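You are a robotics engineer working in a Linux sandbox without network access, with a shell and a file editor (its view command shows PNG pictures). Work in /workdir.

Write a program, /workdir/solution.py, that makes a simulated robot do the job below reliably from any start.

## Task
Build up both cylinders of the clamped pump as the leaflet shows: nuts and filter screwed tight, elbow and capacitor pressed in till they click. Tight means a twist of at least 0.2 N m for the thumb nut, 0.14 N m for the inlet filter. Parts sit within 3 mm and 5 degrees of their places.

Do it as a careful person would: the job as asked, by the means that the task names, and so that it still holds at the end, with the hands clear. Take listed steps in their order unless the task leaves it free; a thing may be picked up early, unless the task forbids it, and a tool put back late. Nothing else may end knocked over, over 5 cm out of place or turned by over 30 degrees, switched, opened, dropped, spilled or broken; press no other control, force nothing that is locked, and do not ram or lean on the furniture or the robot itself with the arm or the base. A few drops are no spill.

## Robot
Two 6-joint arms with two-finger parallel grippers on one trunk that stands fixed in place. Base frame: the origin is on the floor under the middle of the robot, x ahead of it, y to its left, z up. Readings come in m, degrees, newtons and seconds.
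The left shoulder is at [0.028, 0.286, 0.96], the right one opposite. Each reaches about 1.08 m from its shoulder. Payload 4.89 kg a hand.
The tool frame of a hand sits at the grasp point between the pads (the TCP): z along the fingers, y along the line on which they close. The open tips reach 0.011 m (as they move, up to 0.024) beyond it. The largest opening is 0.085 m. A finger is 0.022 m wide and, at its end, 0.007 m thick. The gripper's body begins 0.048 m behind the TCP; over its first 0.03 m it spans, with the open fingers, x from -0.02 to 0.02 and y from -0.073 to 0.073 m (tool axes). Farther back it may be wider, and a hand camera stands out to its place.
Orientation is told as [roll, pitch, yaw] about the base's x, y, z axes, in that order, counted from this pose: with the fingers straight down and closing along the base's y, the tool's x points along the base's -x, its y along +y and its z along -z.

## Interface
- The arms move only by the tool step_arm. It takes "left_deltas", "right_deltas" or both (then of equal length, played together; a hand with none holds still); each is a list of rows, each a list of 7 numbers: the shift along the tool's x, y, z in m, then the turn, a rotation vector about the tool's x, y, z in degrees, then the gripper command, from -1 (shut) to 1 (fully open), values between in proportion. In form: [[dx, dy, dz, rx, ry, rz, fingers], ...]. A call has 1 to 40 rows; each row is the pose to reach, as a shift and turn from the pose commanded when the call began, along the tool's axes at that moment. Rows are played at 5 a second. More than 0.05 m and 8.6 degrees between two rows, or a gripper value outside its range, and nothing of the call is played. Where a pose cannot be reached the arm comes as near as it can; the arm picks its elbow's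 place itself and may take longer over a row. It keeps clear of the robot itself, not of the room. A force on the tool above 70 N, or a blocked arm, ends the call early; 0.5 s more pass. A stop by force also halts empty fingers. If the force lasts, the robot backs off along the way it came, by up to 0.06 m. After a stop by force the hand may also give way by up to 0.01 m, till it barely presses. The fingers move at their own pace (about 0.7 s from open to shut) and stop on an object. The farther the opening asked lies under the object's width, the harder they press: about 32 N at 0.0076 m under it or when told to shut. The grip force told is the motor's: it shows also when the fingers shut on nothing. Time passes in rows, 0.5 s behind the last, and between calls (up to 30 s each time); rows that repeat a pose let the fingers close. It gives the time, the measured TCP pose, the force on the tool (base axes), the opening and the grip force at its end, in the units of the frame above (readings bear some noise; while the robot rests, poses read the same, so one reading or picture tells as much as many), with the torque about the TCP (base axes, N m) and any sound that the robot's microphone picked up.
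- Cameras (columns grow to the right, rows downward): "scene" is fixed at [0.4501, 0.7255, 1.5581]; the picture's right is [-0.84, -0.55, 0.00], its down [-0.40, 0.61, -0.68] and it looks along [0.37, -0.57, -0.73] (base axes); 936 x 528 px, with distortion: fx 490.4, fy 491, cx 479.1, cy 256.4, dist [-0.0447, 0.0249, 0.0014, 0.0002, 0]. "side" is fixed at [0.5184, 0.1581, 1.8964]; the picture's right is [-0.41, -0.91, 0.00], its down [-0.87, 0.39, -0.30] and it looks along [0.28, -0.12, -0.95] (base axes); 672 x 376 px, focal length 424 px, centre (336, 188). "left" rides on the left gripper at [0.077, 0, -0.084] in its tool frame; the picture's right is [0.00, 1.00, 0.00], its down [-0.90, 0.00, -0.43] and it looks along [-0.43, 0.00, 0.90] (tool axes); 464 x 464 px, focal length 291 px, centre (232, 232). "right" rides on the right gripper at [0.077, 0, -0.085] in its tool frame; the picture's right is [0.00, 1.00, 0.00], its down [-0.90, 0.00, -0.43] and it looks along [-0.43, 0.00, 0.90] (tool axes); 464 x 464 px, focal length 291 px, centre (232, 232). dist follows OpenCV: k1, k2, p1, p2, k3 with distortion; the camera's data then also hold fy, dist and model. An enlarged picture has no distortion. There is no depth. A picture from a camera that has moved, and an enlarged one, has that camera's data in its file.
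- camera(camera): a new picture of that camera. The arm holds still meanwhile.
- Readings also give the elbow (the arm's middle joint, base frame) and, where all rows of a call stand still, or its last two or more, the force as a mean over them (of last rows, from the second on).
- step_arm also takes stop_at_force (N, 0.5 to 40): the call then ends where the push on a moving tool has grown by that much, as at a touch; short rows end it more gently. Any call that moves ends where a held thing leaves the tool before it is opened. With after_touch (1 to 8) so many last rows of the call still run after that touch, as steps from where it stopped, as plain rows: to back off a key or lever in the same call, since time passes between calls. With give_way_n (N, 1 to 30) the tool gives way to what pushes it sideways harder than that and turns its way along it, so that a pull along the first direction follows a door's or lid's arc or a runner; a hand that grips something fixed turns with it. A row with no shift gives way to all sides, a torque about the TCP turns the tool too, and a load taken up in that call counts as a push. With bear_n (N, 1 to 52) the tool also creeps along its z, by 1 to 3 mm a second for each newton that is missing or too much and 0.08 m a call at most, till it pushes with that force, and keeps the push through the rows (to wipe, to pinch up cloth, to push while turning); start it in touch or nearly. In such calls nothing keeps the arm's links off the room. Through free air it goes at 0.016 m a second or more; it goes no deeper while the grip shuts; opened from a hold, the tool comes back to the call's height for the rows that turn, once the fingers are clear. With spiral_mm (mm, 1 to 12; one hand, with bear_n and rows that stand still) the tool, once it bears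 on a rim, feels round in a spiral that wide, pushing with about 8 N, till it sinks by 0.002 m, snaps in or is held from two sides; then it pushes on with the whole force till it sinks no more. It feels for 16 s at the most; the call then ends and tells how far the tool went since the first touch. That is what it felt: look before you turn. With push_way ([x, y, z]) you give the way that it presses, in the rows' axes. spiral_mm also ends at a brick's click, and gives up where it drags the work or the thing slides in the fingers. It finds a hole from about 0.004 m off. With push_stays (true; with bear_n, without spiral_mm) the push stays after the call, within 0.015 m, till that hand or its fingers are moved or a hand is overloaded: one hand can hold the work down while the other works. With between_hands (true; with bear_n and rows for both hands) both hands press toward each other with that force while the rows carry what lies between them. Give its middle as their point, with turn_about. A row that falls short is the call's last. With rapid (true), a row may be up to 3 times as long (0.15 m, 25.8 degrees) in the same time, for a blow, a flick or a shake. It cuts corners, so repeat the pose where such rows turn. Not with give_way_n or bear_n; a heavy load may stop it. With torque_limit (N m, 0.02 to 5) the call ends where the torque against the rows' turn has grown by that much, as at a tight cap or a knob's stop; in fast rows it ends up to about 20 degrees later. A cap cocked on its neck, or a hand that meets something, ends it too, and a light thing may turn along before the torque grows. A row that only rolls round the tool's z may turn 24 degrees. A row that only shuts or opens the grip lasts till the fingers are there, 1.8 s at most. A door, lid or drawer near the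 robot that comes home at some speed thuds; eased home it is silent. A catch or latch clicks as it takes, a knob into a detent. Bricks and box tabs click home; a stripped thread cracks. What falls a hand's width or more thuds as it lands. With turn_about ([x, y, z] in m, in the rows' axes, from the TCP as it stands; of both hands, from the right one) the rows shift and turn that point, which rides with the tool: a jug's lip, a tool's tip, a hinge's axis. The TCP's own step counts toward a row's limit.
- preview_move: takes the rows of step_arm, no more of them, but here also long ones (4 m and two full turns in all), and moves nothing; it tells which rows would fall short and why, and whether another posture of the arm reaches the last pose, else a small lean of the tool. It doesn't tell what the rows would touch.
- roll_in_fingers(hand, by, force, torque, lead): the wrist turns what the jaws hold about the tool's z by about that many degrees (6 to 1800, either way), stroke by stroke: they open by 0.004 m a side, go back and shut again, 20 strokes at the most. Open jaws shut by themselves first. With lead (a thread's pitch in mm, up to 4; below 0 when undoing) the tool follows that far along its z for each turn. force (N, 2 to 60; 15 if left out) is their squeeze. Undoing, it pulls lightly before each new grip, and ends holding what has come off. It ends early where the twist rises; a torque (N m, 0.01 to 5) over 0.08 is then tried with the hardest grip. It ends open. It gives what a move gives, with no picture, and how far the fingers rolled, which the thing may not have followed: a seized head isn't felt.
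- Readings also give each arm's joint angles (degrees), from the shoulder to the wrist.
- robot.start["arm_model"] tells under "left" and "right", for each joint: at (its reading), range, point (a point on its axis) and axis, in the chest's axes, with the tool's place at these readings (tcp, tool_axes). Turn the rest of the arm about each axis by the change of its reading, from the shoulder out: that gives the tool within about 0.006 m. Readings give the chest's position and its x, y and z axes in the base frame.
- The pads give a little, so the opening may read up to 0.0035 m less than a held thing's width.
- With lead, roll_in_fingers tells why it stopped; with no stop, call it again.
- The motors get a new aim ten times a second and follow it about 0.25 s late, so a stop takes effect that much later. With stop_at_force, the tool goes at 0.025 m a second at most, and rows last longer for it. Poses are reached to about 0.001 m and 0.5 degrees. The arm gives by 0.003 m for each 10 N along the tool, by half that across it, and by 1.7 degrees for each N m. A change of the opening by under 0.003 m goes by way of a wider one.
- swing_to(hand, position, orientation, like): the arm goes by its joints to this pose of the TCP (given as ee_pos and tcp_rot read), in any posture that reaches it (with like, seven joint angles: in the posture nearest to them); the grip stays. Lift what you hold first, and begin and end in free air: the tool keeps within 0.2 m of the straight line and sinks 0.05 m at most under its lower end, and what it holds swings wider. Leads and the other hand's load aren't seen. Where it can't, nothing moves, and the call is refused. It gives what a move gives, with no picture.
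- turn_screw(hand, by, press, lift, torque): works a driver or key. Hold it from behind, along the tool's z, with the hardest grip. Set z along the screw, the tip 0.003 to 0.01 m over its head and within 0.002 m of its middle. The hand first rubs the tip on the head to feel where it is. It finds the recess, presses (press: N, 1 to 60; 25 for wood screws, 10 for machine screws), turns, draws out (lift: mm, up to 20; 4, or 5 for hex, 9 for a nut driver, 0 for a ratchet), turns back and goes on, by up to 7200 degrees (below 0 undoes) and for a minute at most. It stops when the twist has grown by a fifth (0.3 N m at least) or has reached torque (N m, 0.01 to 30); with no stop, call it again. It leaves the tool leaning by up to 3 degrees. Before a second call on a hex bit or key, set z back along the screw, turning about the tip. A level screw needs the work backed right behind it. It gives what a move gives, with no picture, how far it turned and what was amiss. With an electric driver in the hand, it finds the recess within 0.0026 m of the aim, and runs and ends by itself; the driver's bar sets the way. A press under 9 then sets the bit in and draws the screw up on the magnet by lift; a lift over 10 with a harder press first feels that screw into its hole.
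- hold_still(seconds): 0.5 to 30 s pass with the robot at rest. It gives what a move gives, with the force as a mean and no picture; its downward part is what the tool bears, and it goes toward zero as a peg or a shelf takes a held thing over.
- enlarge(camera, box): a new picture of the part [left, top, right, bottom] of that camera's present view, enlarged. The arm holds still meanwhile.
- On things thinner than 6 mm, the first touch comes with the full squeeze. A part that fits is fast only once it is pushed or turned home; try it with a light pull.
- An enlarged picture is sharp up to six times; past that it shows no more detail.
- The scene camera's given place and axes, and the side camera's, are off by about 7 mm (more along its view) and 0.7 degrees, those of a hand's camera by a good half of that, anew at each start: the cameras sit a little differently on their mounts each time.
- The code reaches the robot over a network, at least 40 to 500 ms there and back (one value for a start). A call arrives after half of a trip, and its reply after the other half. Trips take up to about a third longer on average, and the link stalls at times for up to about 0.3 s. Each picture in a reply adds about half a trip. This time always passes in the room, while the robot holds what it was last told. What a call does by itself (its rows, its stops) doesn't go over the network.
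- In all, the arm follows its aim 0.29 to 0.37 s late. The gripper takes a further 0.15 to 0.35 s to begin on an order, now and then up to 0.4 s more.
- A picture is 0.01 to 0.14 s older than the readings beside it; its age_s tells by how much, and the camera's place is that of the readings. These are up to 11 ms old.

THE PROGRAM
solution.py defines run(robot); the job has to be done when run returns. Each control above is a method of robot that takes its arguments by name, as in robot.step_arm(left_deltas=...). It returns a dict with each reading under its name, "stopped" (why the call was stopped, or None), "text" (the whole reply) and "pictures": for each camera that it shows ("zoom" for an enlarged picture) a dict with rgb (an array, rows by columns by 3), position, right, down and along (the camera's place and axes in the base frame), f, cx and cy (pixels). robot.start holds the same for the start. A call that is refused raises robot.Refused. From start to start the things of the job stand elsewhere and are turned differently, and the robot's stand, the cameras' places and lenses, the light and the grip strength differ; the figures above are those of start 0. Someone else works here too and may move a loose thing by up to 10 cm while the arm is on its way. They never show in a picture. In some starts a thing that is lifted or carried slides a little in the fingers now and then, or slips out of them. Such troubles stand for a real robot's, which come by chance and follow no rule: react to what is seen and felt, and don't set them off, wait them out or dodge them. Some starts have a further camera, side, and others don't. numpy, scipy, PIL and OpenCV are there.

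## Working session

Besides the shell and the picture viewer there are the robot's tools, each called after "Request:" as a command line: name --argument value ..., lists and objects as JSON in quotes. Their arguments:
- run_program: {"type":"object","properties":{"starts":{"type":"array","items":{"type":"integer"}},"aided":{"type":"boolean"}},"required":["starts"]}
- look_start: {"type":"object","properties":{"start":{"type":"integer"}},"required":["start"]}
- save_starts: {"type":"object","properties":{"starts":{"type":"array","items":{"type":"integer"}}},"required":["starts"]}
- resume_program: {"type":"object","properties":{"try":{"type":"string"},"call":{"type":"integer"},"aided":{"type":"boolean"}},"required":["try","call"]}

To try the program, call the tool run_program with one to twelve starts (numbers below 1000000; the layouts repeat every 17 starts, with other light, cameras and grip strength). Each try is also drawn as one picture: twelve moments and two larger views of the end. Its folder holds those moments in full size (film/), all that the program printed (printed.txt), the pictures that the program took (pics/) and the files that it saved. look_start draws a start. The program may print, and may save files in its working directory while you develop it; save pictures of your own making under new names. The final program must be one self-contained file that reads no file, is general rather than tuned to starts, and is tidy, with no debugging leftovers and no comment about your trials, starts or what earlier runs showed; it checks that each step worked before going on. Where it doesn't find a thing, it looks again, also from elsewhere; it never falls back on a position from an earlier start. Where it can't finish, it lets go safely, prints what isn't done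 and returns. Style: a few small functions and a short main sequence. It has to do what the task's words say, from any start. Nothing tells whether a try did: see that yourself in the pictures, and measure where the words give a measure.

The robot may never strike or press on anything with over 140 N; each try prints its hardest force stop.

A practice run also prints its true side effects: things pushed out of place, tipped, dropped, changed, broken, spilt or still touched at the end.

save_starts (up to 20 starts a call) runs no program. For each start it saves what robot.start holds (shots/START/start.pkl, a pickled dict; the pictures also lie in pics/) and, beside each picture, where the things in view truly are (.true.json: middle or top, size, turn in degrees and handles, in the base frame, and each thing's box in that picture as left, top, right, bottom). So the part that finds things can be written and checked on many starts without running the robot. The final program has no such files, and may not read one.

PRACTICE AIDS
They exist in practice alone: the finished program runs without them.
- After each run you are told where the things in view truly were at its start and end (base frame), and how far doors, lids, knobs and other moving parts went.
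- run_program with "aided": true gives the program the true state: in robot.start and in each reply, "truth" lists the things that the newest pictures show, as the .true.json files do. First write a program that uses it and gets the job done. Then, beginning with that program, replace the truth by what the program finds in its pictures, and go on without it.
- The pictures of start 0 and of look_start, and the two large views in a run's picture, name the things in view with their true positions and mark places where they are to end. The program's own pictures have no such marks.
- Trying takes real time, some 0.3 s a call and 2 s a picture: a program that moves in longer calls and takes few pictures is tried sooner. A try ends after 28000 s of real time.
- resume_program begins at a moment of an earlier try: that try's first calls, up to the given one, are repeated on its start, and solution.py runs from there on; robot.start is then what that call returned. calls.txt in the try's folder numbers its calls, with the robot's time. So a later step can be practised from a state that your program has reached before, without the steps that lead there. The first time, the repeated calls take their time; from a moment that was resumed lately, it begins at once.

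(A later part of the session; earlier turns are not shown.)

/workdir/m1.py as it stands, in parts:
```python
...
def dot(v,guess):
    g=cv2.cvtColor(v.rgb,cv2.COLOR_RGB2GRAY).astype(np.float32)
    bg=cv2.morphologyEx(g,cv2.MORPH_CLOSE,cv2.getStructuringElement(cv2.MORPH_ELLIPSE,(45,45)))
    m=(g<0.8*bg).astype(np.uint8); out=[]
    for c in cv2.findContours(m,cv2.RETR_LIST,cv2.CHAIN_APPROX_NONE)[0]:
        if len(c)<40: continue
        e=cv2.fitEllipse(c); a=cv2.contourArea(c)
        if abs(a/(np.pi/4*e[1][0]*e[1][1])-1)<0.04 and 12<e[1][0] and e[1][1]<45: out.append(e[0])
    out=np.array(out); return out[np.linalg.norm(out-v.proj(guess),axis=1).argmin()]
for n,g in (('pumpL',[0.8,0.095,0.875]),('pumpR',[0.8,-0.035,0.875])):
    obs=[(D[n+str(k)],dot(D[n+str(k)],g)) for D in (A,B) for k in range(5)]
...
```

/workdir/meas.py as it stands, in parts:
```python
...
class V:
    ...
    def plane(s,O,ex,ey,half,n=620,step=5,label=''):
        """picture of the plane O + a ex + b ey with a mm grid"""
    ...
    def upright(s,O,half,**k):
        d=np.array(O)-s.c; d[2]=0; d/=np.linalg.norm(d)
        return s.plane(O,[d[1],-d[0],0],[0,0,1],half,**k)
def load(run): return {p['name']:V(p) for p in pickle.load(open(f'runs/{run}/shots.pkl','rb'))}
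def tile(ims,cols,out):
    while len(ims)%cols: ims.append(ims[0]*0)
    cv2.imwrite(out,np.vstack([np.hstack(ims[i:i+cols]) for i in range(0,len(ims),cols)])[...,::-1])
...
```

```bash
cd /workdir; sed -i 's/if abs(a\/(np.pi\/4\*e\[1\]\[0\]\*e\[1\]\[1\])-1)/if abs(a\/(np.pi\/4*e[1][0]*e[1][1]+1e-9)-1)/' m1.py; python3 m1.py
```

```text
pumpL (array([0.793961  , 0.07036668, 0.87308821]), [np.float64(5.97), np.float64(5.45), np.float64(6.3), np.float64(6.17), np.float64(3.9), np.float64(6.79), np.float64(5.82), np.float64(6.13), np.float64(3.89), np.float64(46.32)])
pumpR (array([ 0.79678343, -0.06846989,  0.86165693]), [np.float64(5.73), np.float64(7.78), np.float64(4.74), np.float64(6.34), np.float64(47.3), np.float64(4.59), np.float64(3.73), np.float64(8.01), np.float64(9.87), np.float64(7.29)])
stud (array([0.82390799, 0.06576817, 0.91635085]), [np.float64(0.13), np.float64(0.22), np.float64(0.46), np.float64(0.26)])
stud (array([0.75578971, 0.06540547, 0.91702379]), [np.float64(0.44), np.float64(0.28), np.float64(0.62), np.float64(0.13)])
clip (array([7.21654442e-01, 1.05784574e-04, 7.92864457e-01]), [np.float64(0.34), np.float64(0.33), np.float64(0.41), np.float64(0.05)])
filt (array([0.63823981, 0.09143933, 0.76734299]), [np.float64(0.06), np.float64(0.22), np.float64(0.25)])
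nut (array([0.68013918, 0.19197885, 0.73197914]), [np.float64(0.23), np.float64(0.26), np.float64(0.23)])
cap (array([ 0.63793776, -0.05213459,  0.77461711]), [np.float64(0.16), np.float64(0.19), np.float64(0.04)])
elbow (array([ 0.60081601, -0.14523679,  0.74994347]), [np.float64(0.29), np.float64(0.62), np.float64(0.55)])
```

```bash
cd /workdir; sed -i 's/\[0.8,0.095,0.875\]/[0.79,0.066,0.865]/; s/\[0.8,-0.035,0.875\]/[0.79,-0.066,0.865]/' m1.py; python3 m1.py | head -2; cat > m2.py <<'EOF'
from meas import *
A=load('006_start0'); B=load('004_start0'); C=load('005_start0')
ex,ey=[1,0,0],[0,1,0]
def top(v,P,yaw,half,**k):
    c,s=np.cos(np.radians(yaw)),np.sin(np.radians(yaw)); return v.plane(P,[c,s,0],[-s,c,0],half,**k)
ims=[top(C['gasket0'],[0.863,0.384,0.743],-82,45),top(C['inlet0'],[0.674,0.474,0.742],-38,45),top(C['plate0'],[0.621,0.337,0.73],6,45),
 top(C['reed0'],[0.874,0.313,0.742],-82,22,step=2),top(C['keeper0'],[0.881,0.266,0.748],-82,22,step=2),top(C['elbow0'],[0.6008,-0.1452,0.75],-12,26,step=2),
 C['cap1'].upright([0.6379,-0.0521,0.755],35),C['filt1'].upright([0.6382,0.0914,0.745],30),C['elbow2'].plane([0.6008,-0.1452,0.74],[np.cos(-.21),np.sin(-.21),0],[0,0,1],26,step=2)]
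tile(ims,3,'tmp/a.png')
EOF
python3 m2.py
```

```text
pumpL (array([0.78997695, 0.06571036, 0.87088561]), [np.float64(0.27), np.float64(0.26), np.float64(0.21), np.float64(0.25), np.float64(0.1), np.float64(0.34), np.float64(0.07), np.float64(0.08), np.float64(0.15), np.float64(0.29)])
pumpR (array([ 0.79678343, -0.06846989,  0.86165693]), [np.float64(5.73), np.float64(7.78), np.float64(4.74), np.float64(6.34), np.float64(47.3), np.float64(4.59), np.float64(3.73), np.float64(8.01), np.float64(9.87), np.float64(7.29)])
```

View /workdir/tmp/a.png

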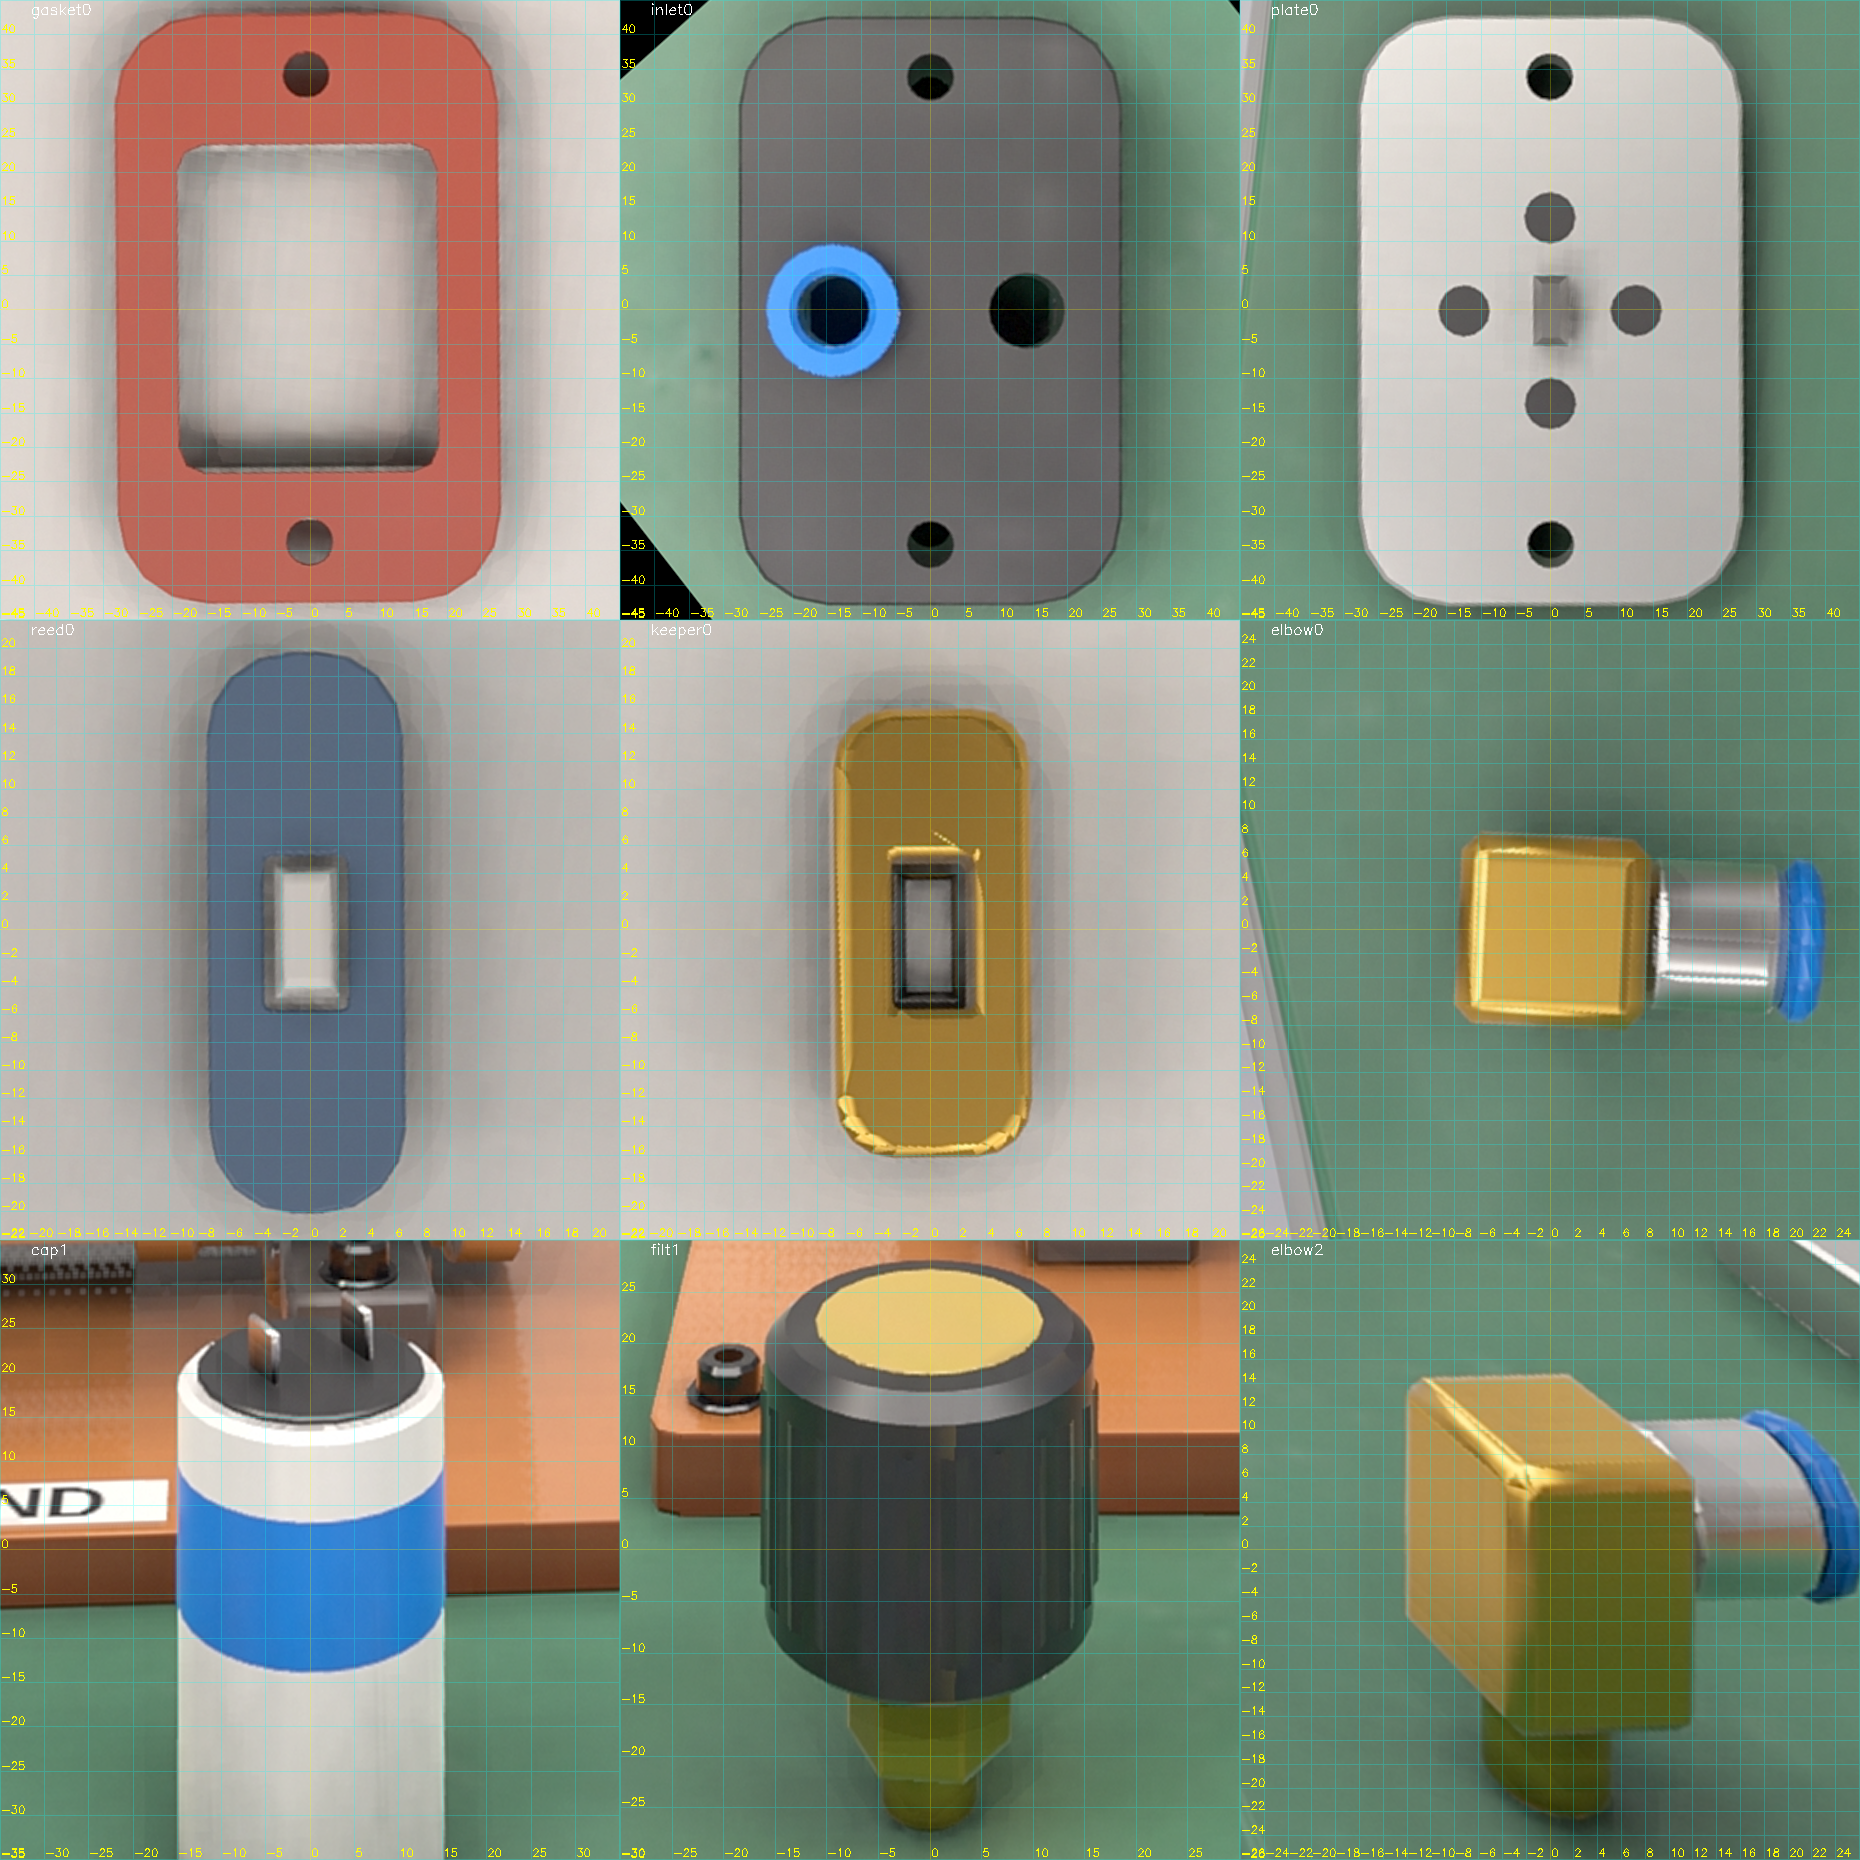

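```bash
cd /workdir; cat > m2.py <<'EOF'
from meas import *
A=load('006_start0'); B=load('004_start0'); C=load('005_start0')
def top(v,P,yaw,half,**k):
    c,s=np.cos(np.radians(yaw)),np.sin(np.radians(yaw)); return v.plane(P,[c,s,0],[-s,c,0],half,**k)
ims=[top(B['pump0'],[0.79,0,0.732],0,140,step=20),top(B['pumpL4'],[0.79,0.066,0.871],0,30,step=5),top(B['clip0'],[0.7217,0,0.793],0,24,step=2),
 B['pumpL3'].plane([0.79,0.066,0.88],[1,0,0],[0,0,1],50),top(C['sleeve0'],[0.718,0.278,0.754],0,28,step=2),top(C['nut0'],[0.6801,0.192,0.732],0,16,step=2),
 C['pipe1'].plane([1.065,-0.234,0.74],[np.cos(np.radians(-114)),np.sin(np.radians(-114)),0],[0,0,1],65),C['filt1'].upright([0.6382,0.0914,0.735],20,step=2),top(C['outlet0'],[0.76,-0.449,0.742],22,50)]
tile(ims,3,'tmp/a.png')
EOF
python3 m2.py
```

```text
(no output)
```

View /workdir/tmp/a.png

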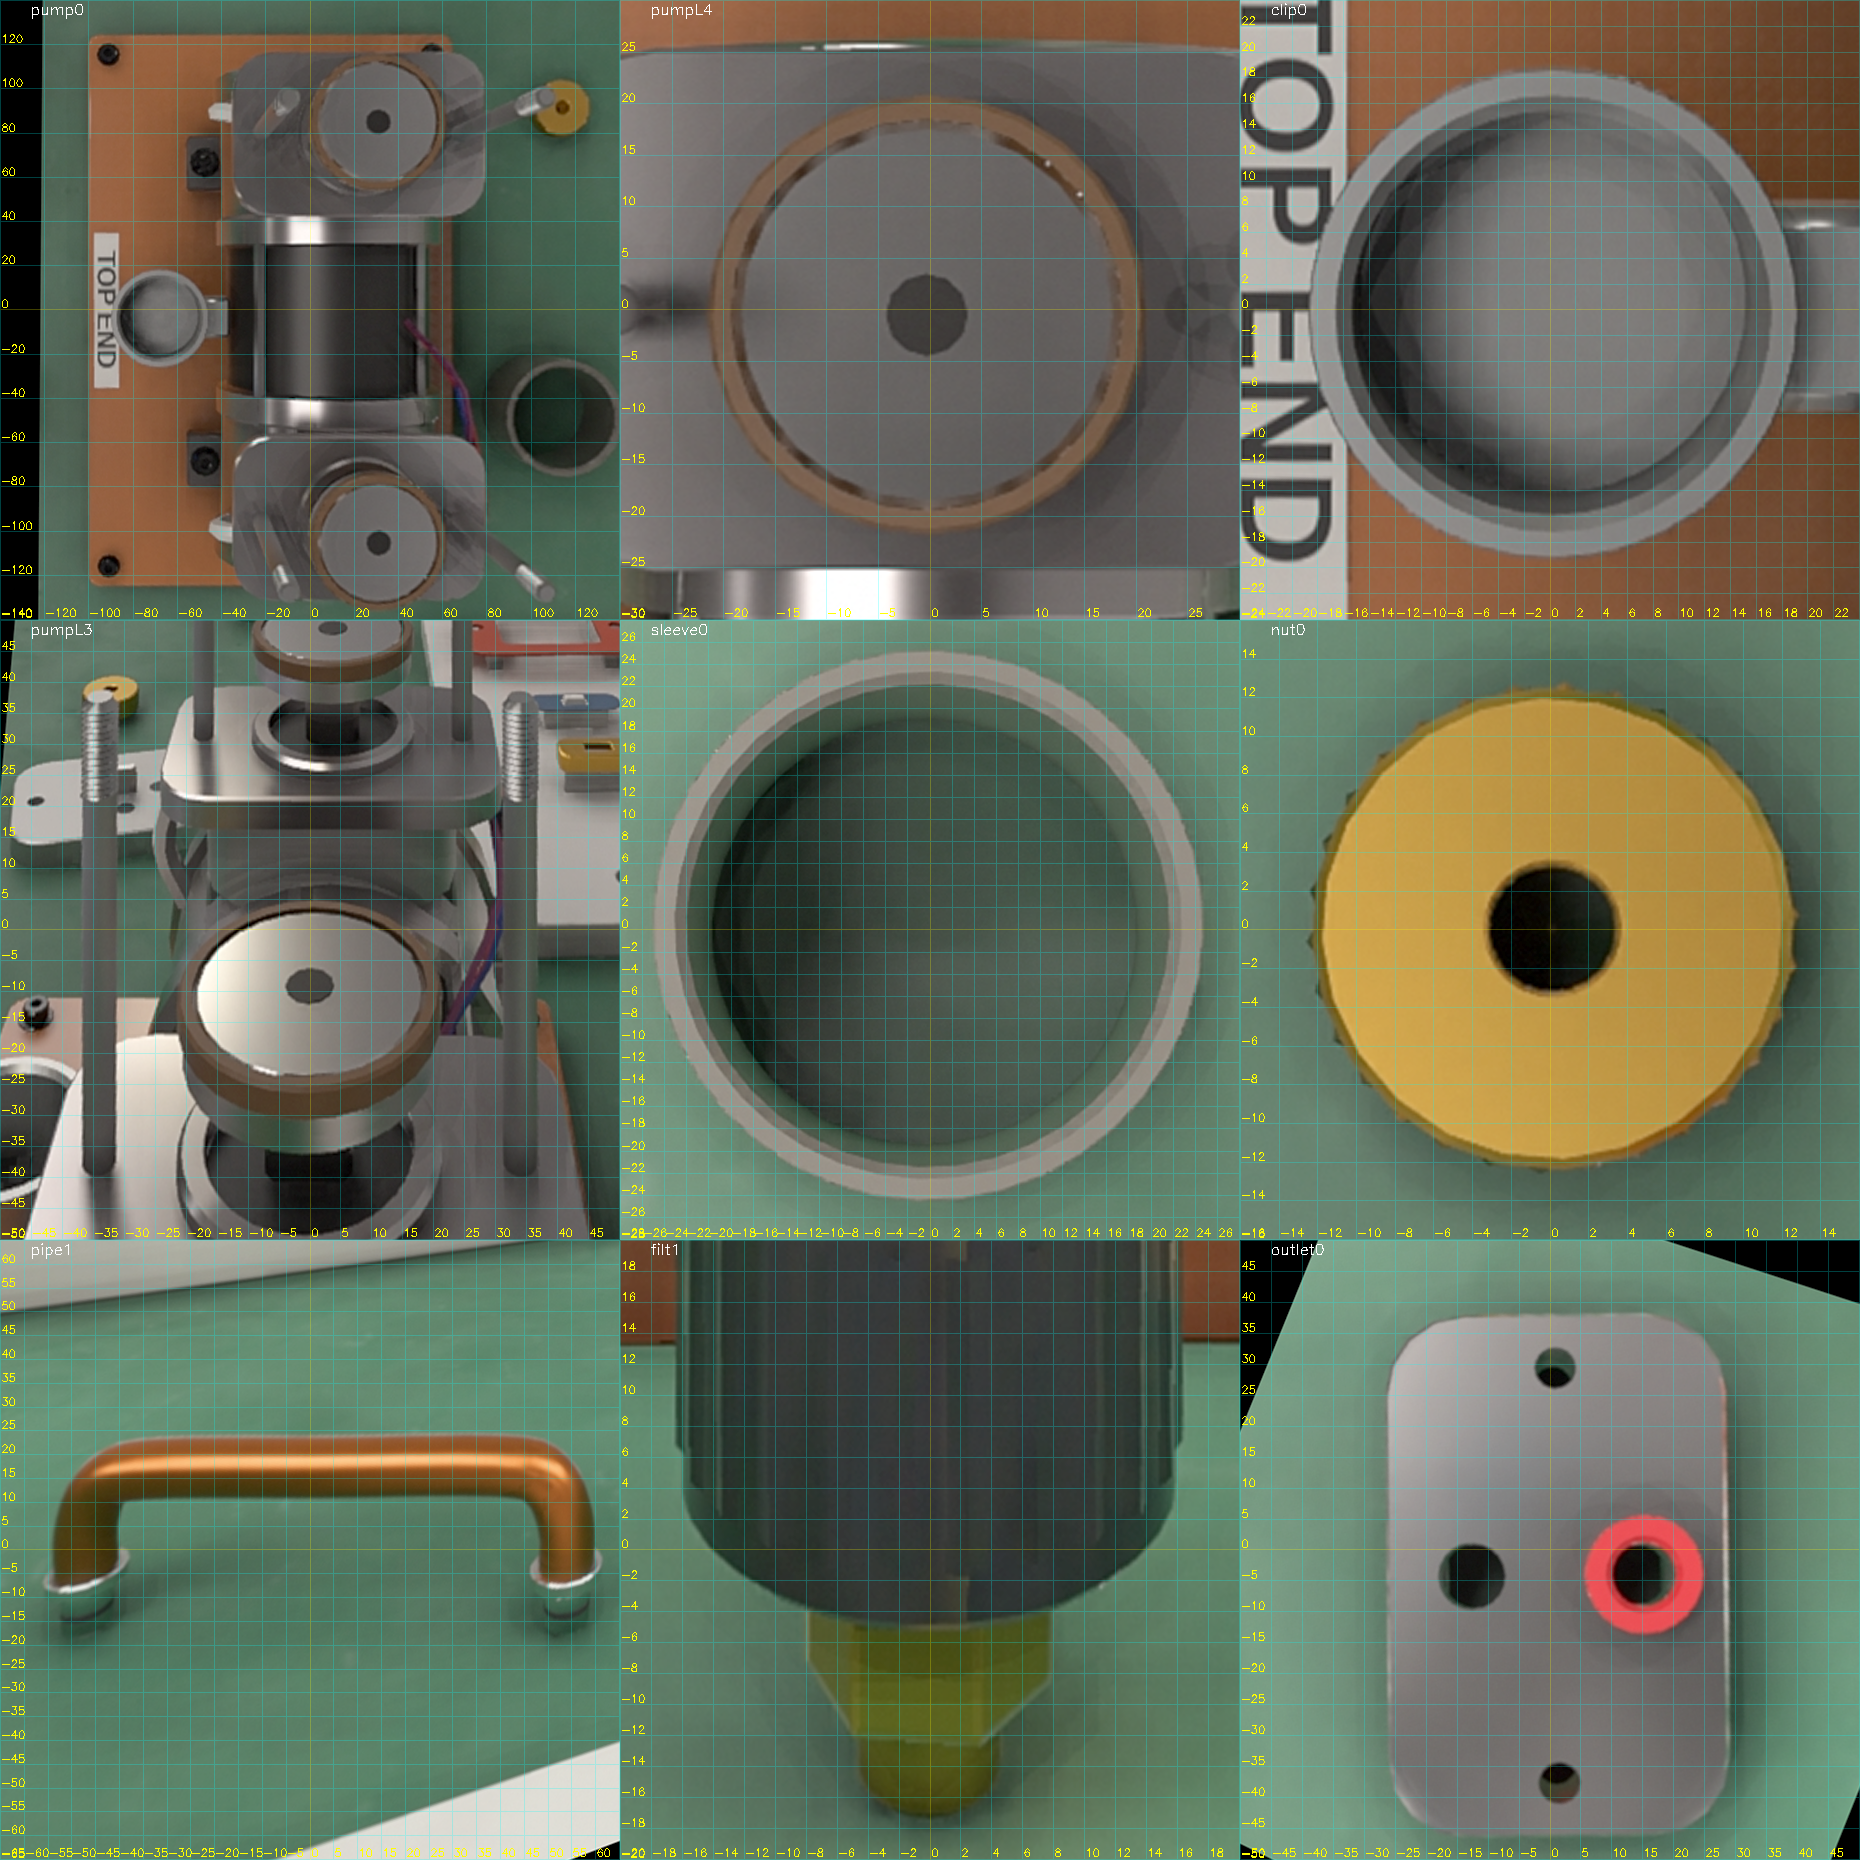

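```bash
mkdir -p /workdir/src; cd /workdir; cat > src/a_head.py <<'EOF'
"""Builds up both cylinders of the clamped pump, in the order of the leaflet.

Poses are 4x4 matrices and lengths are metres, but the drawings of the parts are in mm.
A part's frame has its origin under its middle, z up, and x along the line on which it is gripped.
The pump's frame lies on the bench under its middle, with x to its back and y to its left.
"""
from dataclasses import dataclass, field

import cv2
import numpy as np
from scipy import ndimage
from scipy.optimize import least_squares
from scipy.spatial.transform import Rotation

MM = 0.001
UP = np.array([0.0, 0.0, 1.0])
DOWN = np.diag([-1.0, 1.0, -1.0, 1.0])       # the tool with its fingers straight down


# ---------------------------------------------------------------- poses

def pose(place=(0, 0, 0), turn=(0, 0, 0)):
    """A pose from a place and a rotation vector in degrees."""
    matrix = np.eye(4)
    matrix[:3, :3] = Rotation.from_rotvec(turn, degrees=True).as_matrix()
    matrix[:3, 3] = place
    return matrix


def spun(yaw):
    return pose(turn=(0, 0, yaw))


def raised(frame, height):
    return pose(UP * height) @ frame


def between(a, b):
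    """The shift and the rotation vector (degrees) that lead from pose a to b, in a's axes."""
    step = np.linalg.solve(a, b)
    return np.r_[step[:3, 3], Rotation.from_matrix(step[:3, :3]).as_rotvec(degrees=True)]


def carry(frame, points):
    return np.asarray(points) @ frame[:3, :3].T + frame[:3, 3]


def unit(vectors):
    return vectors / (np.linalg.norm(vectors, axis=-1, keepdims=True) + 1e-12)


def yaw_of(frame):
    return np.degrees(np.arctan2(frame[1, 0], frame[0, 0]))


def wrapped(angle):
    return (angle + 180) % 360 - 180


def apart(a, b):
    """The level distance of two poses."""
    return np.linalg.norm(a[:2, 3] - b[:2, 3])


EOF
cat > src/b_shapes.py <<'EOF'
# ---------------------------------------------------------------- what the things look like

# A tint weighs red, green and blue so that the inside of an edge comes out higher than the outside.
LIGHT, DARK = (0.33, 0.34, 0.33), (-0.33, -0.34, -0.33)
RED, BLUE, BRASS = (1, -1, 0), (-1, 0, 1), (0.7, 0.3, -1)
NOT_GREEN = (0.75, -1.5, 0.75)


@dataclass
class Edge:
    """A visible edge: points with outward normals. An edge with a wall under it shows the wall's
    foot on the near side; one with a bulge is the flank of a round body of that radius."""
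    points: np.ndarray
    normals: np.ndarray
    tint: tuple
    wall: float = 0.0
    bulge: float = 0.0
    near_only: bool = False


def ring(radius, z, tint, at=((0, 0),), **more):
    angles = np.linspace(0, 2 * np.pi, int(np.clip(4 * radius, 16, 64)), endpoint=False)
    normals = np.c_[np.cos(angles), np.sin(angles), 0 * angles]
    points = np.vstack([normals * radius + (x, y, z) for x, y in at])
    return Edge(points * MM, np.tile(normals, (len(at), 1)), tint, **more)


def oblong(width, length, corner, z, tint, **more):
    """The outline of a rectangle with round corners."""
    core = np.array([width / 2 - corner, length / 2 - corner, 0])
    points, normals = [], []
    for quarter in range(4):
        arc = np.radians(90 * quarter + np.array([0, 22.5, 45, 67.5, 90]))
        arc = np.c_[np.cos(arc), np.sin(arc), 0 * arc]
        start = core * np.sign(arc[2])
        end = core * np.sign(np.cross(UP, arc[2]))
        count = int(np.ceil(64 * np.linalg.norm(end - start) / (2 * width + 2 * length)))
        side = [start + (end - start) * (k + 0.5) / count + corner * arc[4] for k in range(count)]
        bend = arc[1:4] if corner > 2 else arc[:0]
        points += list(start + corner * bend) + side
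        normals += list(bend) + [arc[4]] * count
    return Edge((np.array(points) + z * UP) * MM, np.array(normals), tint, **more)


def flanks(path, radius, tint):
    """Both flanks of a round rod whose axis runs through these points of the y-z plane."""
    path = np.insert(np.array(path, float), 0, 0, axis=1) * MM
    across = np.tile([1.0, 0, 0], (len(path), 1))
    edge = Edge(np.vstack([path, path]), np.vstack([across, -across]), tint, bulge=radius * MM)
    edge.tangents = np.tile(unit(np.gradient(path, axis=0)), (2, 1))
    return edge


def stud_holes(z, tint=DARK):
    return ring(3.35, z, tint, at=((0, 34), (0, -34)))


def head_edges(boss):
    return [oblong(56, 86, 14, 22, NOT_GREEN, wall=22 * MM), ring(9.5, 26, boss, at=((-14, 0),), wall=4 * MM),
            ring(5.4, 22, DARK, at=((14, 0),)), stud_holes(22)]


def pipe_edges():
    bend = [(42 + 10 * np.sin(a), 25 + 10 * np.cos(a)) for a in np.radians([15, 35, 55, 75])]
    end = bend + [(52, 22), (52, 18), (52, 14)]
    return [flanks([(y, 35) for y in np.linspace(-40, 40, 20)], 5, RED),
            flanks(end, 5, RED), flanks([(-y, z) for y, z in end], 5, RED)]


EDGES = {
    "piston": [ring(4, 0, DARK), ring(21, -1, BRASS, wall=4 * MM), ring(18.6, -0.5, BLUE)],
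    "cup": [ring(19, 0, BLUE)],
    "capacitor": [ring(13, 54.6, DARK), ring(15, 53.5, LIGHT)],
    "sleeve": [ring(25, 34, NOT_GREEN, wall=34 * MM), ring(22.5, 33.5, DARK)],
    "plate": [oblong(56, 86, 14, 10, NOT_GREEN), stud_holes(10),
              ring(3.6, 10.4, DARK, at=((12.5, 0), (-12.5, 0), (0, 13.5), (0, -13.5)))],
    "reed": [oblong(14, 40, 6.9, 1, BLUE, wall=MM), oblong(6, 11, 0.5, 1, BRASS)],
    "keeper": [oblong(14, 32, 4, 6.5, BRASS, wall=6 * MM), oblong(6.2, 11.2, 0.5, 6.5, BLUE)],
    "gasket": [oblong(56, 86, 14, 2, RED, wall=2 * MM), oblong(38, 48, 5, 2, (-1, 1, 0))],
    "inlet head": head_edges(BLUE),
    "outlet head": head_edges(RED),
    "nut": [ring(12.4, 11.5, BRASS, wall=11 * MM), ring(3.3, 12, DARK)],
    "filter": [ring(11, 47.3, BRASS), ring(16, 44, DARK, wall=28 * MM)],
    "elbow": [oblong(16, 16, 1, 29.3, BRASS, wall=20 * MM), flanks([(y, 21) for y in np.linspace(20, 22, 5)], 6.7, BLUE)],
    "pipe": pipe_edges(),
}


EOF
cat > src/c_vision.py <<'EOF'
# ---------------------------------------------------------------- seeing

class View:
    """A picture with its camera's pose (axes: right, down, along)."""

    def __init__(self, picture, camera):
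        self.camera, self.focal = camera, picture["f"]
        self.middle = np.array([picture["cx"], picture["cy"]]) - 0.5
        self.rgb = picture["rgb"]

    def pixels(self, points):
        local = carry(np.linalg.inv(self.camera), points)
        return self.middle + self.focal * local[..., :2] / np.maximum(local[..., 2:], 1e-6)

    def shows(self, points):
        pixels = self.pixels(points)
        return np.all((pixels > 2) & (pixels < np.array(self.rgb.shape[1::-1]) - 3), axis=-1)

    def grain(self, point):
        """The size of a pixel at this point."""
        return (point - self.camera[:3, 3]) @ self.camera[:3, 2] / self.focal

    def colours(self, points, blur=0.6):
        image = cv2.GaussianBlur(self.rgb.astype(np.float32), (0, 0), blur)
        return cv2.remap(image, self.pixels(points).astype(np.float32), None, cv2.INTER_LINEAR,
                         borderMode=cv2.BORDER_REPLICATE)

    def cast(self, points, z):
        """Where the rays through these points meet the height z."""
        eye = self.camera[:3, 3]
        return eye + (points - eye) * (z - eye[2]) / (points[..., 2:] - eye[2])


def outline(view, edge, frame):
    """Where an edge shows in a view: its points, and directions across it and the line of sight."""
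    turn = frame[:3, :3].T
    points, normals = carry(frame, edge.points), edge.normals @ turn
    tangents = getattr(edge, "tangents", np.cross(UP, edge.normals)) @ turn
    sight = points - view.camera[:3, 3]
    near = np.sum(sight * normals, axis=1) < 0
    points = points - np.outer(near, edge.wall * frame[:3, 2])
    across = unit(np.cross(tangents, sight))
    across *= np.sign(np.sum(across * normals, axis=1, keepdims=True))
    keep = near | (not edge.near_only)
    return (points + edge.bulge * across)[keep], across[keep]


def find_edge(view, edge, frame, reach):
    """Looks across an edge for the step in its tint. Gives the points, the directions,
    how far out the step lies, and how clear it is (0 to 1)."""
    points, across = outline(view, edge, frame)
    step = max(view.grain(frame[:3, 3]) / 2, reach / 20)
    count = int(np.ceil(reach / step)) + 3
    offsets = np.arange(-count, count + 1) * step
    colours = view.colours(points[:, None] + across[:, None] * offsets[:, None])
    level = colours @ np.array(edge.tint) / (colours.mean(axis=(1, 2))[:, None] + 20)
    slope = level[:, :-4] + level[:, 1:-3] - level[:, 3:-1] - level[:, 4:]
    offsets = offsets[2:-2]
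    peak = (slope[:, 1:-1] >= slope[:, :-2]) & (slope[:, 1:-1] > slope[:, 2:])
    best = 1 + np.argmax(peak * slope[:, 1:-1] / (1 + (offsets[1:-1] / reach) ** 2), axis=1)
    rows = np.arange(len(points))
    before, at, after = (slope[rows, best + k] for k in (-1, 0, 1))
    shift = offsets[best] + step * np.clip((after - before) / (2 * (2 * at - before - after) + 1e-9), -0.5, 0.5)
    clear = np.clip((at - 0.04) / 0.1, 0, 1) * peak[rows, best - 1] * view.shows(points)
    return points, across, shift, clear


def fit(view, edges, start, play, reach):
    """Fits a thing's pose to its edges. `play` tells how far it may lie from the start, as three
    lengths and three angles in its own axes. Gives the pose and the share of each edge that is seen."""
    frame, grain = start, view.grain(start[:3, 3])
    fine = max(0.4 * MM, 1.2 * grain)
    for span in np.r_[np.geomspace(max(reach, fine), fine, 6), fine]:
        found = [find_edge(view, edge, frame, span) for edge in edges]
        points, across, shift, clear = map(np.concatenate, zip(*found))
        local, normal = carry(np.linalg.inv(frame), points), across @ frame[:3, :3]
        slopes = np.c_[normal, np.radians(np.cross(local, normal))]
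        stiffness, change = np.diag(np.asarray(play, float) ** -2), np.zeros(6)
        for _ in range(4):
            weights = clear / (1 + ((shift - slopes @ change) / (0.3 * span)) ** 2) / span ** 2
            change = np.linalg.solve(slopes.T @ (slopes * weights[:, None]) + stiffness,
                                     slopes.T @ (weights * shift) - stiffness @ between(start, frame))
        frame = frame @ pose(change[:3], change[3:])
    found = [find_edge(view, edge, frame, 2 * fine) for edge in edges]
    return frame, np.array([np.mean(clear * (abs(shift) < fine)) for _, _, shift, clear in found])


def search(view, edges, centre, half, turns, most):
    """Slides an upright thing's edges over a square round `centre`, the height of which is that of
    the thing's foot. Gives the likeliest poses and the size of the steps."""
    top = centre[2] + edges[0].points[:, 2].mean()
    size = max(np.linalg.norm(edge.points[:, :2], axis=1).max() for edge in edges)
    cell = min(max(size / 16, 1 * MM), 2.5 * MM)
    ticks = np.arange(-int(half / cell), int(half / cell) + 1) * cell
    grid = np.stack(np.meshgrid(centre[0] + ticks, centre[1] + ticks, top), axis=-1)[:, :, 0]
    image = view.colours(grid, blur=max(0.6, 0.6 * cell / view.grain(centre)))
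    shade = (cv2.blur(image.mean(axis=2), (5, 5)) + 20) / np.maximum(view.shows(grid), 1e-3)
    slopes = []
    for edge in edges:
        slope = np.array(np.gradient(image @ np.float32(edge.tint))[::-1]) / shade
        slopes.append(np.float32(slope / (np.hypot(*slope) + 0.05)))
    rim = int((size + 25 * MM) / cell)
    yaws = np.arange(0, turns, np.degrees(1.6 * cell / size)) if turns else [0]
    scores = np.zeros((len(yaws),) + grid.shape[:2], np.float32)
    for score, yaw in zip(scores, yaws):
        for edge, slope in zip(edges, slopes):
            points, across = outline(view, edge, pose(centre) @ spun(yaw))
            cells = np.clip(np.round((view.cast(points, top) - centre)[:, :2] / cell).astype(int), -rim, rim) + rim
            normals = unit(view.cast(points + MM * across, top) - view.cast(points, top))
            for axis in (0, 1):
                kernel = np.zeros((2 * rim + 1,) * 2, np.float32)
                np.add.at(kernel, (cells[:, 1], cells[:, 0]), -normals[:, axis] / len(points))
                score += cv2.filter2D(slope[axis], -1, kernel, borderType=cv2.BORDER_CONSTANT)
    best = scores.max(axis=0) / len(edges)
    rows, columns = np.nonzero((best == ndimage.maximum_filter(best, 9)) & (best > 0.15))
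    order = np.argsort(-best[rows, columns])[:most]
    return [pose((*grid[r, c, :2], centre[2])) @ spun(yaws[scores[:, r, c].argmax()])
            for r, c in zip(rows[order], columns[order])], cell


EOF
cat > tv.py <<'EOF'
import numpy as np, cv2, pickle, sys, time, importlib.util
def load_src(*names):
    g={}
    exec(''.join(open('/workdir/src/'+n).read() for n in names), g); return g
def draw(g, view, items, scale=1):
    im=cv2.resize(view.rgb,None,fx=scale,fy=scale,interpolation=cv2.INTER_CUBIC)
    for label,edges,frame in items:
        for e in edges:
            pts,_=g['outline'](view,e,frame)
            for u in (view.pixels(pts)+0.5)*scale-0.5: cv2.circle(im,(int(u[0]*16),int(u[1]*16)),14,(255,0,255),-1,cv2.LINE_AA,4)
        u=view.pixels(frame[:3,3])*scale
        if label: cv2.putText(im,label,(int(np.clip(u[0]-60,0,im.shape[1]-200)),int(np.clip(u[1]-20,12,im.shape[0]-5))),0,0.45,(255,255,0),1,cv2.LINE_AA)
    return im
def tile(ims,cols,out,scale=1):
    ims=list(ims)
    while len(ims)%cols: ims.append(ims[0]*0)
    im=np.vstack([np.hstack(ims[i:i+cols]) for i in range(0,len(ims),cols)])[...,::-1]
    if scale!=1: im=cv2.resize(im,None,fx=scale,fy=scale,interpolation=cv2.INTER_AREA)
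    cv2.imwrite(out,im)
EOF
cat > t1.py <<'EOF'
from tv import *
import meas
g=load_src('a_head.py','b_shapes.py','c_vision.py'); globals().update(g)
C=meas.load('005_start0'); B=meas.load('004_start0')
def view(v):
    T=np.eye(4); T[:3,:3]=v.A.T; T[:3,3]=v.c
    return View(dict(f=v.f,cx=v.o[0]+.5,cy=v.o[1]+.5,rgb=v.rgb),T)
L=dict(sleeve=('sleeve',[0.718,0.278,0.72],0),plate=('plate',[0.621,0.337,0.72],180),reed=('reed',[0.874,0.313,0.741],180),keeper=('keeper',[0.881,0.266,0.741],180),gasket=('gasket',[0.863,0.384,0.741],180),
 inlet=('inlet head',[0.674,0.474,0.72],360),nut=('nut',[0.68,0.192,0.72],0),filt=('filter',[0.638,0.091,0.72],0),cap=('capacitor',[0.638,-0.052,0.72],0),elbow=('elbow',[0.6,-0.145,0.72],360),outlet=('outlet head',[0.76,-0.449,0.72],360),pipe=('pipe',[1.065,-0.234,0.72],180))
ims=[]
for n,(kind,c,turns) in L.items():
  for k in range(3):
    v=view(C[n+str(k)]); t=time.time()
    cands,cell=search(v,EDGES[kind],np.array(c)+[0.01,0.005,0],0.09,turns,2); t1=time.time()
    res=[fit(v,EDGES[kind],s,[.01,.01,.003,.01,.01,10 if turns else .01],2*cell) for s in cands]
    if not res: print(n,k,'none'); continue
    f,q=max(res,key=lambda r:r[1].mean())
    print(n,k,np.round(f[:3,3],4),round(yaw_of(f),1),np.round(q,2),[round(r[1].mean(),2) for r in res],round(t1-t,2),round(time.time()-t1,2))
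    if k<2: ims.append(draw(g,v,[('',EDGES[kind],f)]))
tile(ims,6,'tmp/a.png',0.72)
EOF
python3 t1.py
```

```text
sleeve 0 [0.7178 0.2784 0.7192] -0.0 [1. 0.] [np.float64(0.5)] 0.06 0.21
sleeve 1 [0.7192 0.2785 0.7193] -0.0 [1.   0.45] [np.float64(0.73), np.float64(0.14)] 0.06 0.41
sleeve 2 [0.7184 0.2769 0.7193] 0.0 [1.   0.45] [np.float64(0.73), np.float64(0.15)] 0.04 0.38
plate 0 [0.6211 0.3369 0.7202] 6.1 [0.65 1.   1.  ] [np.float64(0.88), np.float64(0.18)] 0.59 0.46
plate 1 [0.6209 0.3369 0.7199] 5.9 [0.75 1.   0.82] [np.float64(0.86), np.float64(0.34)] 0.55 0.46
plate 2 [0.6201 0.3379 0.7205] 6.1 [0.99 0.84 0.9 ] [np.float64(0.91), np.float64(0.39)] 0.56 0.53
reed 0 [0.8737 0.3132 0.741 ] 98.5 [1. 1.] [np.float64(1.0), np.float64(0.23)] 0.62 0.21
reed 1 [0.8749 0.3126 0.7399] 98.2 [0.8  0.86] [np.float64(0.83), np.float64(0.17)] 0.64 0.23
reed 2 [0.8741 0.3126 0.7407] 98.6 [0.57 0.69] [np.float64(0.63), np.float64(0.17)] 0.58 0.18
keeper 0 [0.8811 0.2654 0.7381] 98.4 [0.95 1.  ] [np.float64(0.97), np.float64(0.18)] 0.86 0.24
keeper 1 [0.8843 0.2644 0.7388] 98.4 [1. 1.] [np.float64(1.0), np.float64(0.21)] 0.77 0.2
keeper 2 [0.8816 0.2635 0.7399] 98.6 [1. 1.] [np.float64(1.0), np.float64(0.15)] 0.79 0.24
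gasket 0 [0.8632 0.3843 0.7401] 98.4 [1. 1.] [np.float64(1.0), np.float64(0.22)] 0.34 0.2
gasket 1 [0.8645 0.3838 0.7401] 98.6 [1. 1.] [np.float64(1.0), np.float64(0.22)] 0.39 0.2
gasket 2 [0.864  0.3824 0.7399] 98.4 [0.98 0.83] [np.float64(0.9), np.float64(0.13)] 0.4 0.22
inlet 0 [0.674  0.4739 0.7194] -38.0 [1. 1. 1. 1.] [np.float64(1.0), np.float64(0.38)] 1.4 0.33
inlet 1 [0.6758 0.4739 0.7191] -38.1 [1. 1. 1. 1.] [np.float64(1.0), np.float64(0.52)] 1.31 0.32
inlet 2 [0.6744 0.4726 0.7193] -37.9 [0.99 1.   1.   1.  ] [np.float64(1.0), np.float64(0.54)] 1.46 0.32
nut 0 [0.6802 0.1921 0.7204] 0.0 [1. 1.] [np.float64(1.0), np.float64(0.15)] 0.05 0.17
nut 1 [0.6796 0.1919 0.7205] -0.0 [0.51 1.  ] [np.float64(0.76), np.float64(0.29)] 0.04 0.19
nut 2 [0.6794 0.1929 0.7205] 0.0 [0.51 1.  ] [np.float64(0.76), np.float64(0.36)] 0.04 0.2
filt 0 [0.6382 0.0914 0.7197] -0.0 [1. 1.] [np.float64(1.0)] 0.05 0.11
filt 1 [0.6383 0.0915 0.72  ] 0.0 [1.   0.15] [np.float64(0.57), np.float64(0.13)] 0.05 0.23
filt 2 [0.6385 0.0912 0.7201] 0.0 [1.   0.21] [np.float64(0.61), np.float64(0.2)] 0.05 0.21
cap 0 [ 0.6382 -0.0522  0.7196] 0.0 [1. 1.] [np.float64(1.0)] 0.06 0.1
cap 1 [ 0.6375 -0.0522  0.7208] 0.0 [0.76 0.74] [np.float64(0.75), np.float64(0.2)] 0.04 0.17
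cap 2 [ 0.6377 -0.0521  0.7209] 0.0 [0.83 0.7 ] [np.float64(0.76), np.float64(0.29)] 0.04 0.19
elbow 0 [ 0.601  -0.1456  0.7172] -104.7 [1.  0.5] [np.float64(0.75), np.float64(0.27)] 0.9 0.19
elbow 1 [ 0.6119 -0.1476  0.7198] -104.3 [0.25 0.8 ] [np.float64(0.53), np.float64(0.18)] 0.9 0.21
elbow 2 [ 0.602  -0.1493  0.7187] -106.3 [0.95 0.2 ] [np.float64(0.57), np.float64(0.29)] 0.99 0.22
outlet 0 [ 0.7627 -0.4524  0.717 ] -157.4 [0.79 1.   1.   1.  ] [np.float64(0.95), np.float64(0.38)] 1.56 0.4
outlet 1 [ 0.7649 -0.4525  0.7205] -157.4 [0.48 0.89 1.   1.  ] [np.float64(0.84), np.float64(0.27)] 1.33 0.36
outlet 2 [ 0.7653 -0.4467  0.7189] -157.1 [0.42 0.82 0.9  1.  ] [np.float64(0.79), np.float64(0.23)] 1.33 0.33
pipe 0 [ 1.0641 -0.2379  0.7202] 155.0 [0.38 0.41 0.21] [np.float64(0.33), np.float64(0.15)] 0.69 0.31
pipe 1 [ 1.0707 -0.2374  0.7182] 156.8 [0.48 0.33 0.18] [np.float64(0.33), np.float64(0.2)] 0.63 0.27
pipe 2 [ 1.0704 -0.2293  0.7198] 156.0 [0.52 0.36 0.21] [np.float64(0.37), np.float64(0.15)] 0.57 0.3
```

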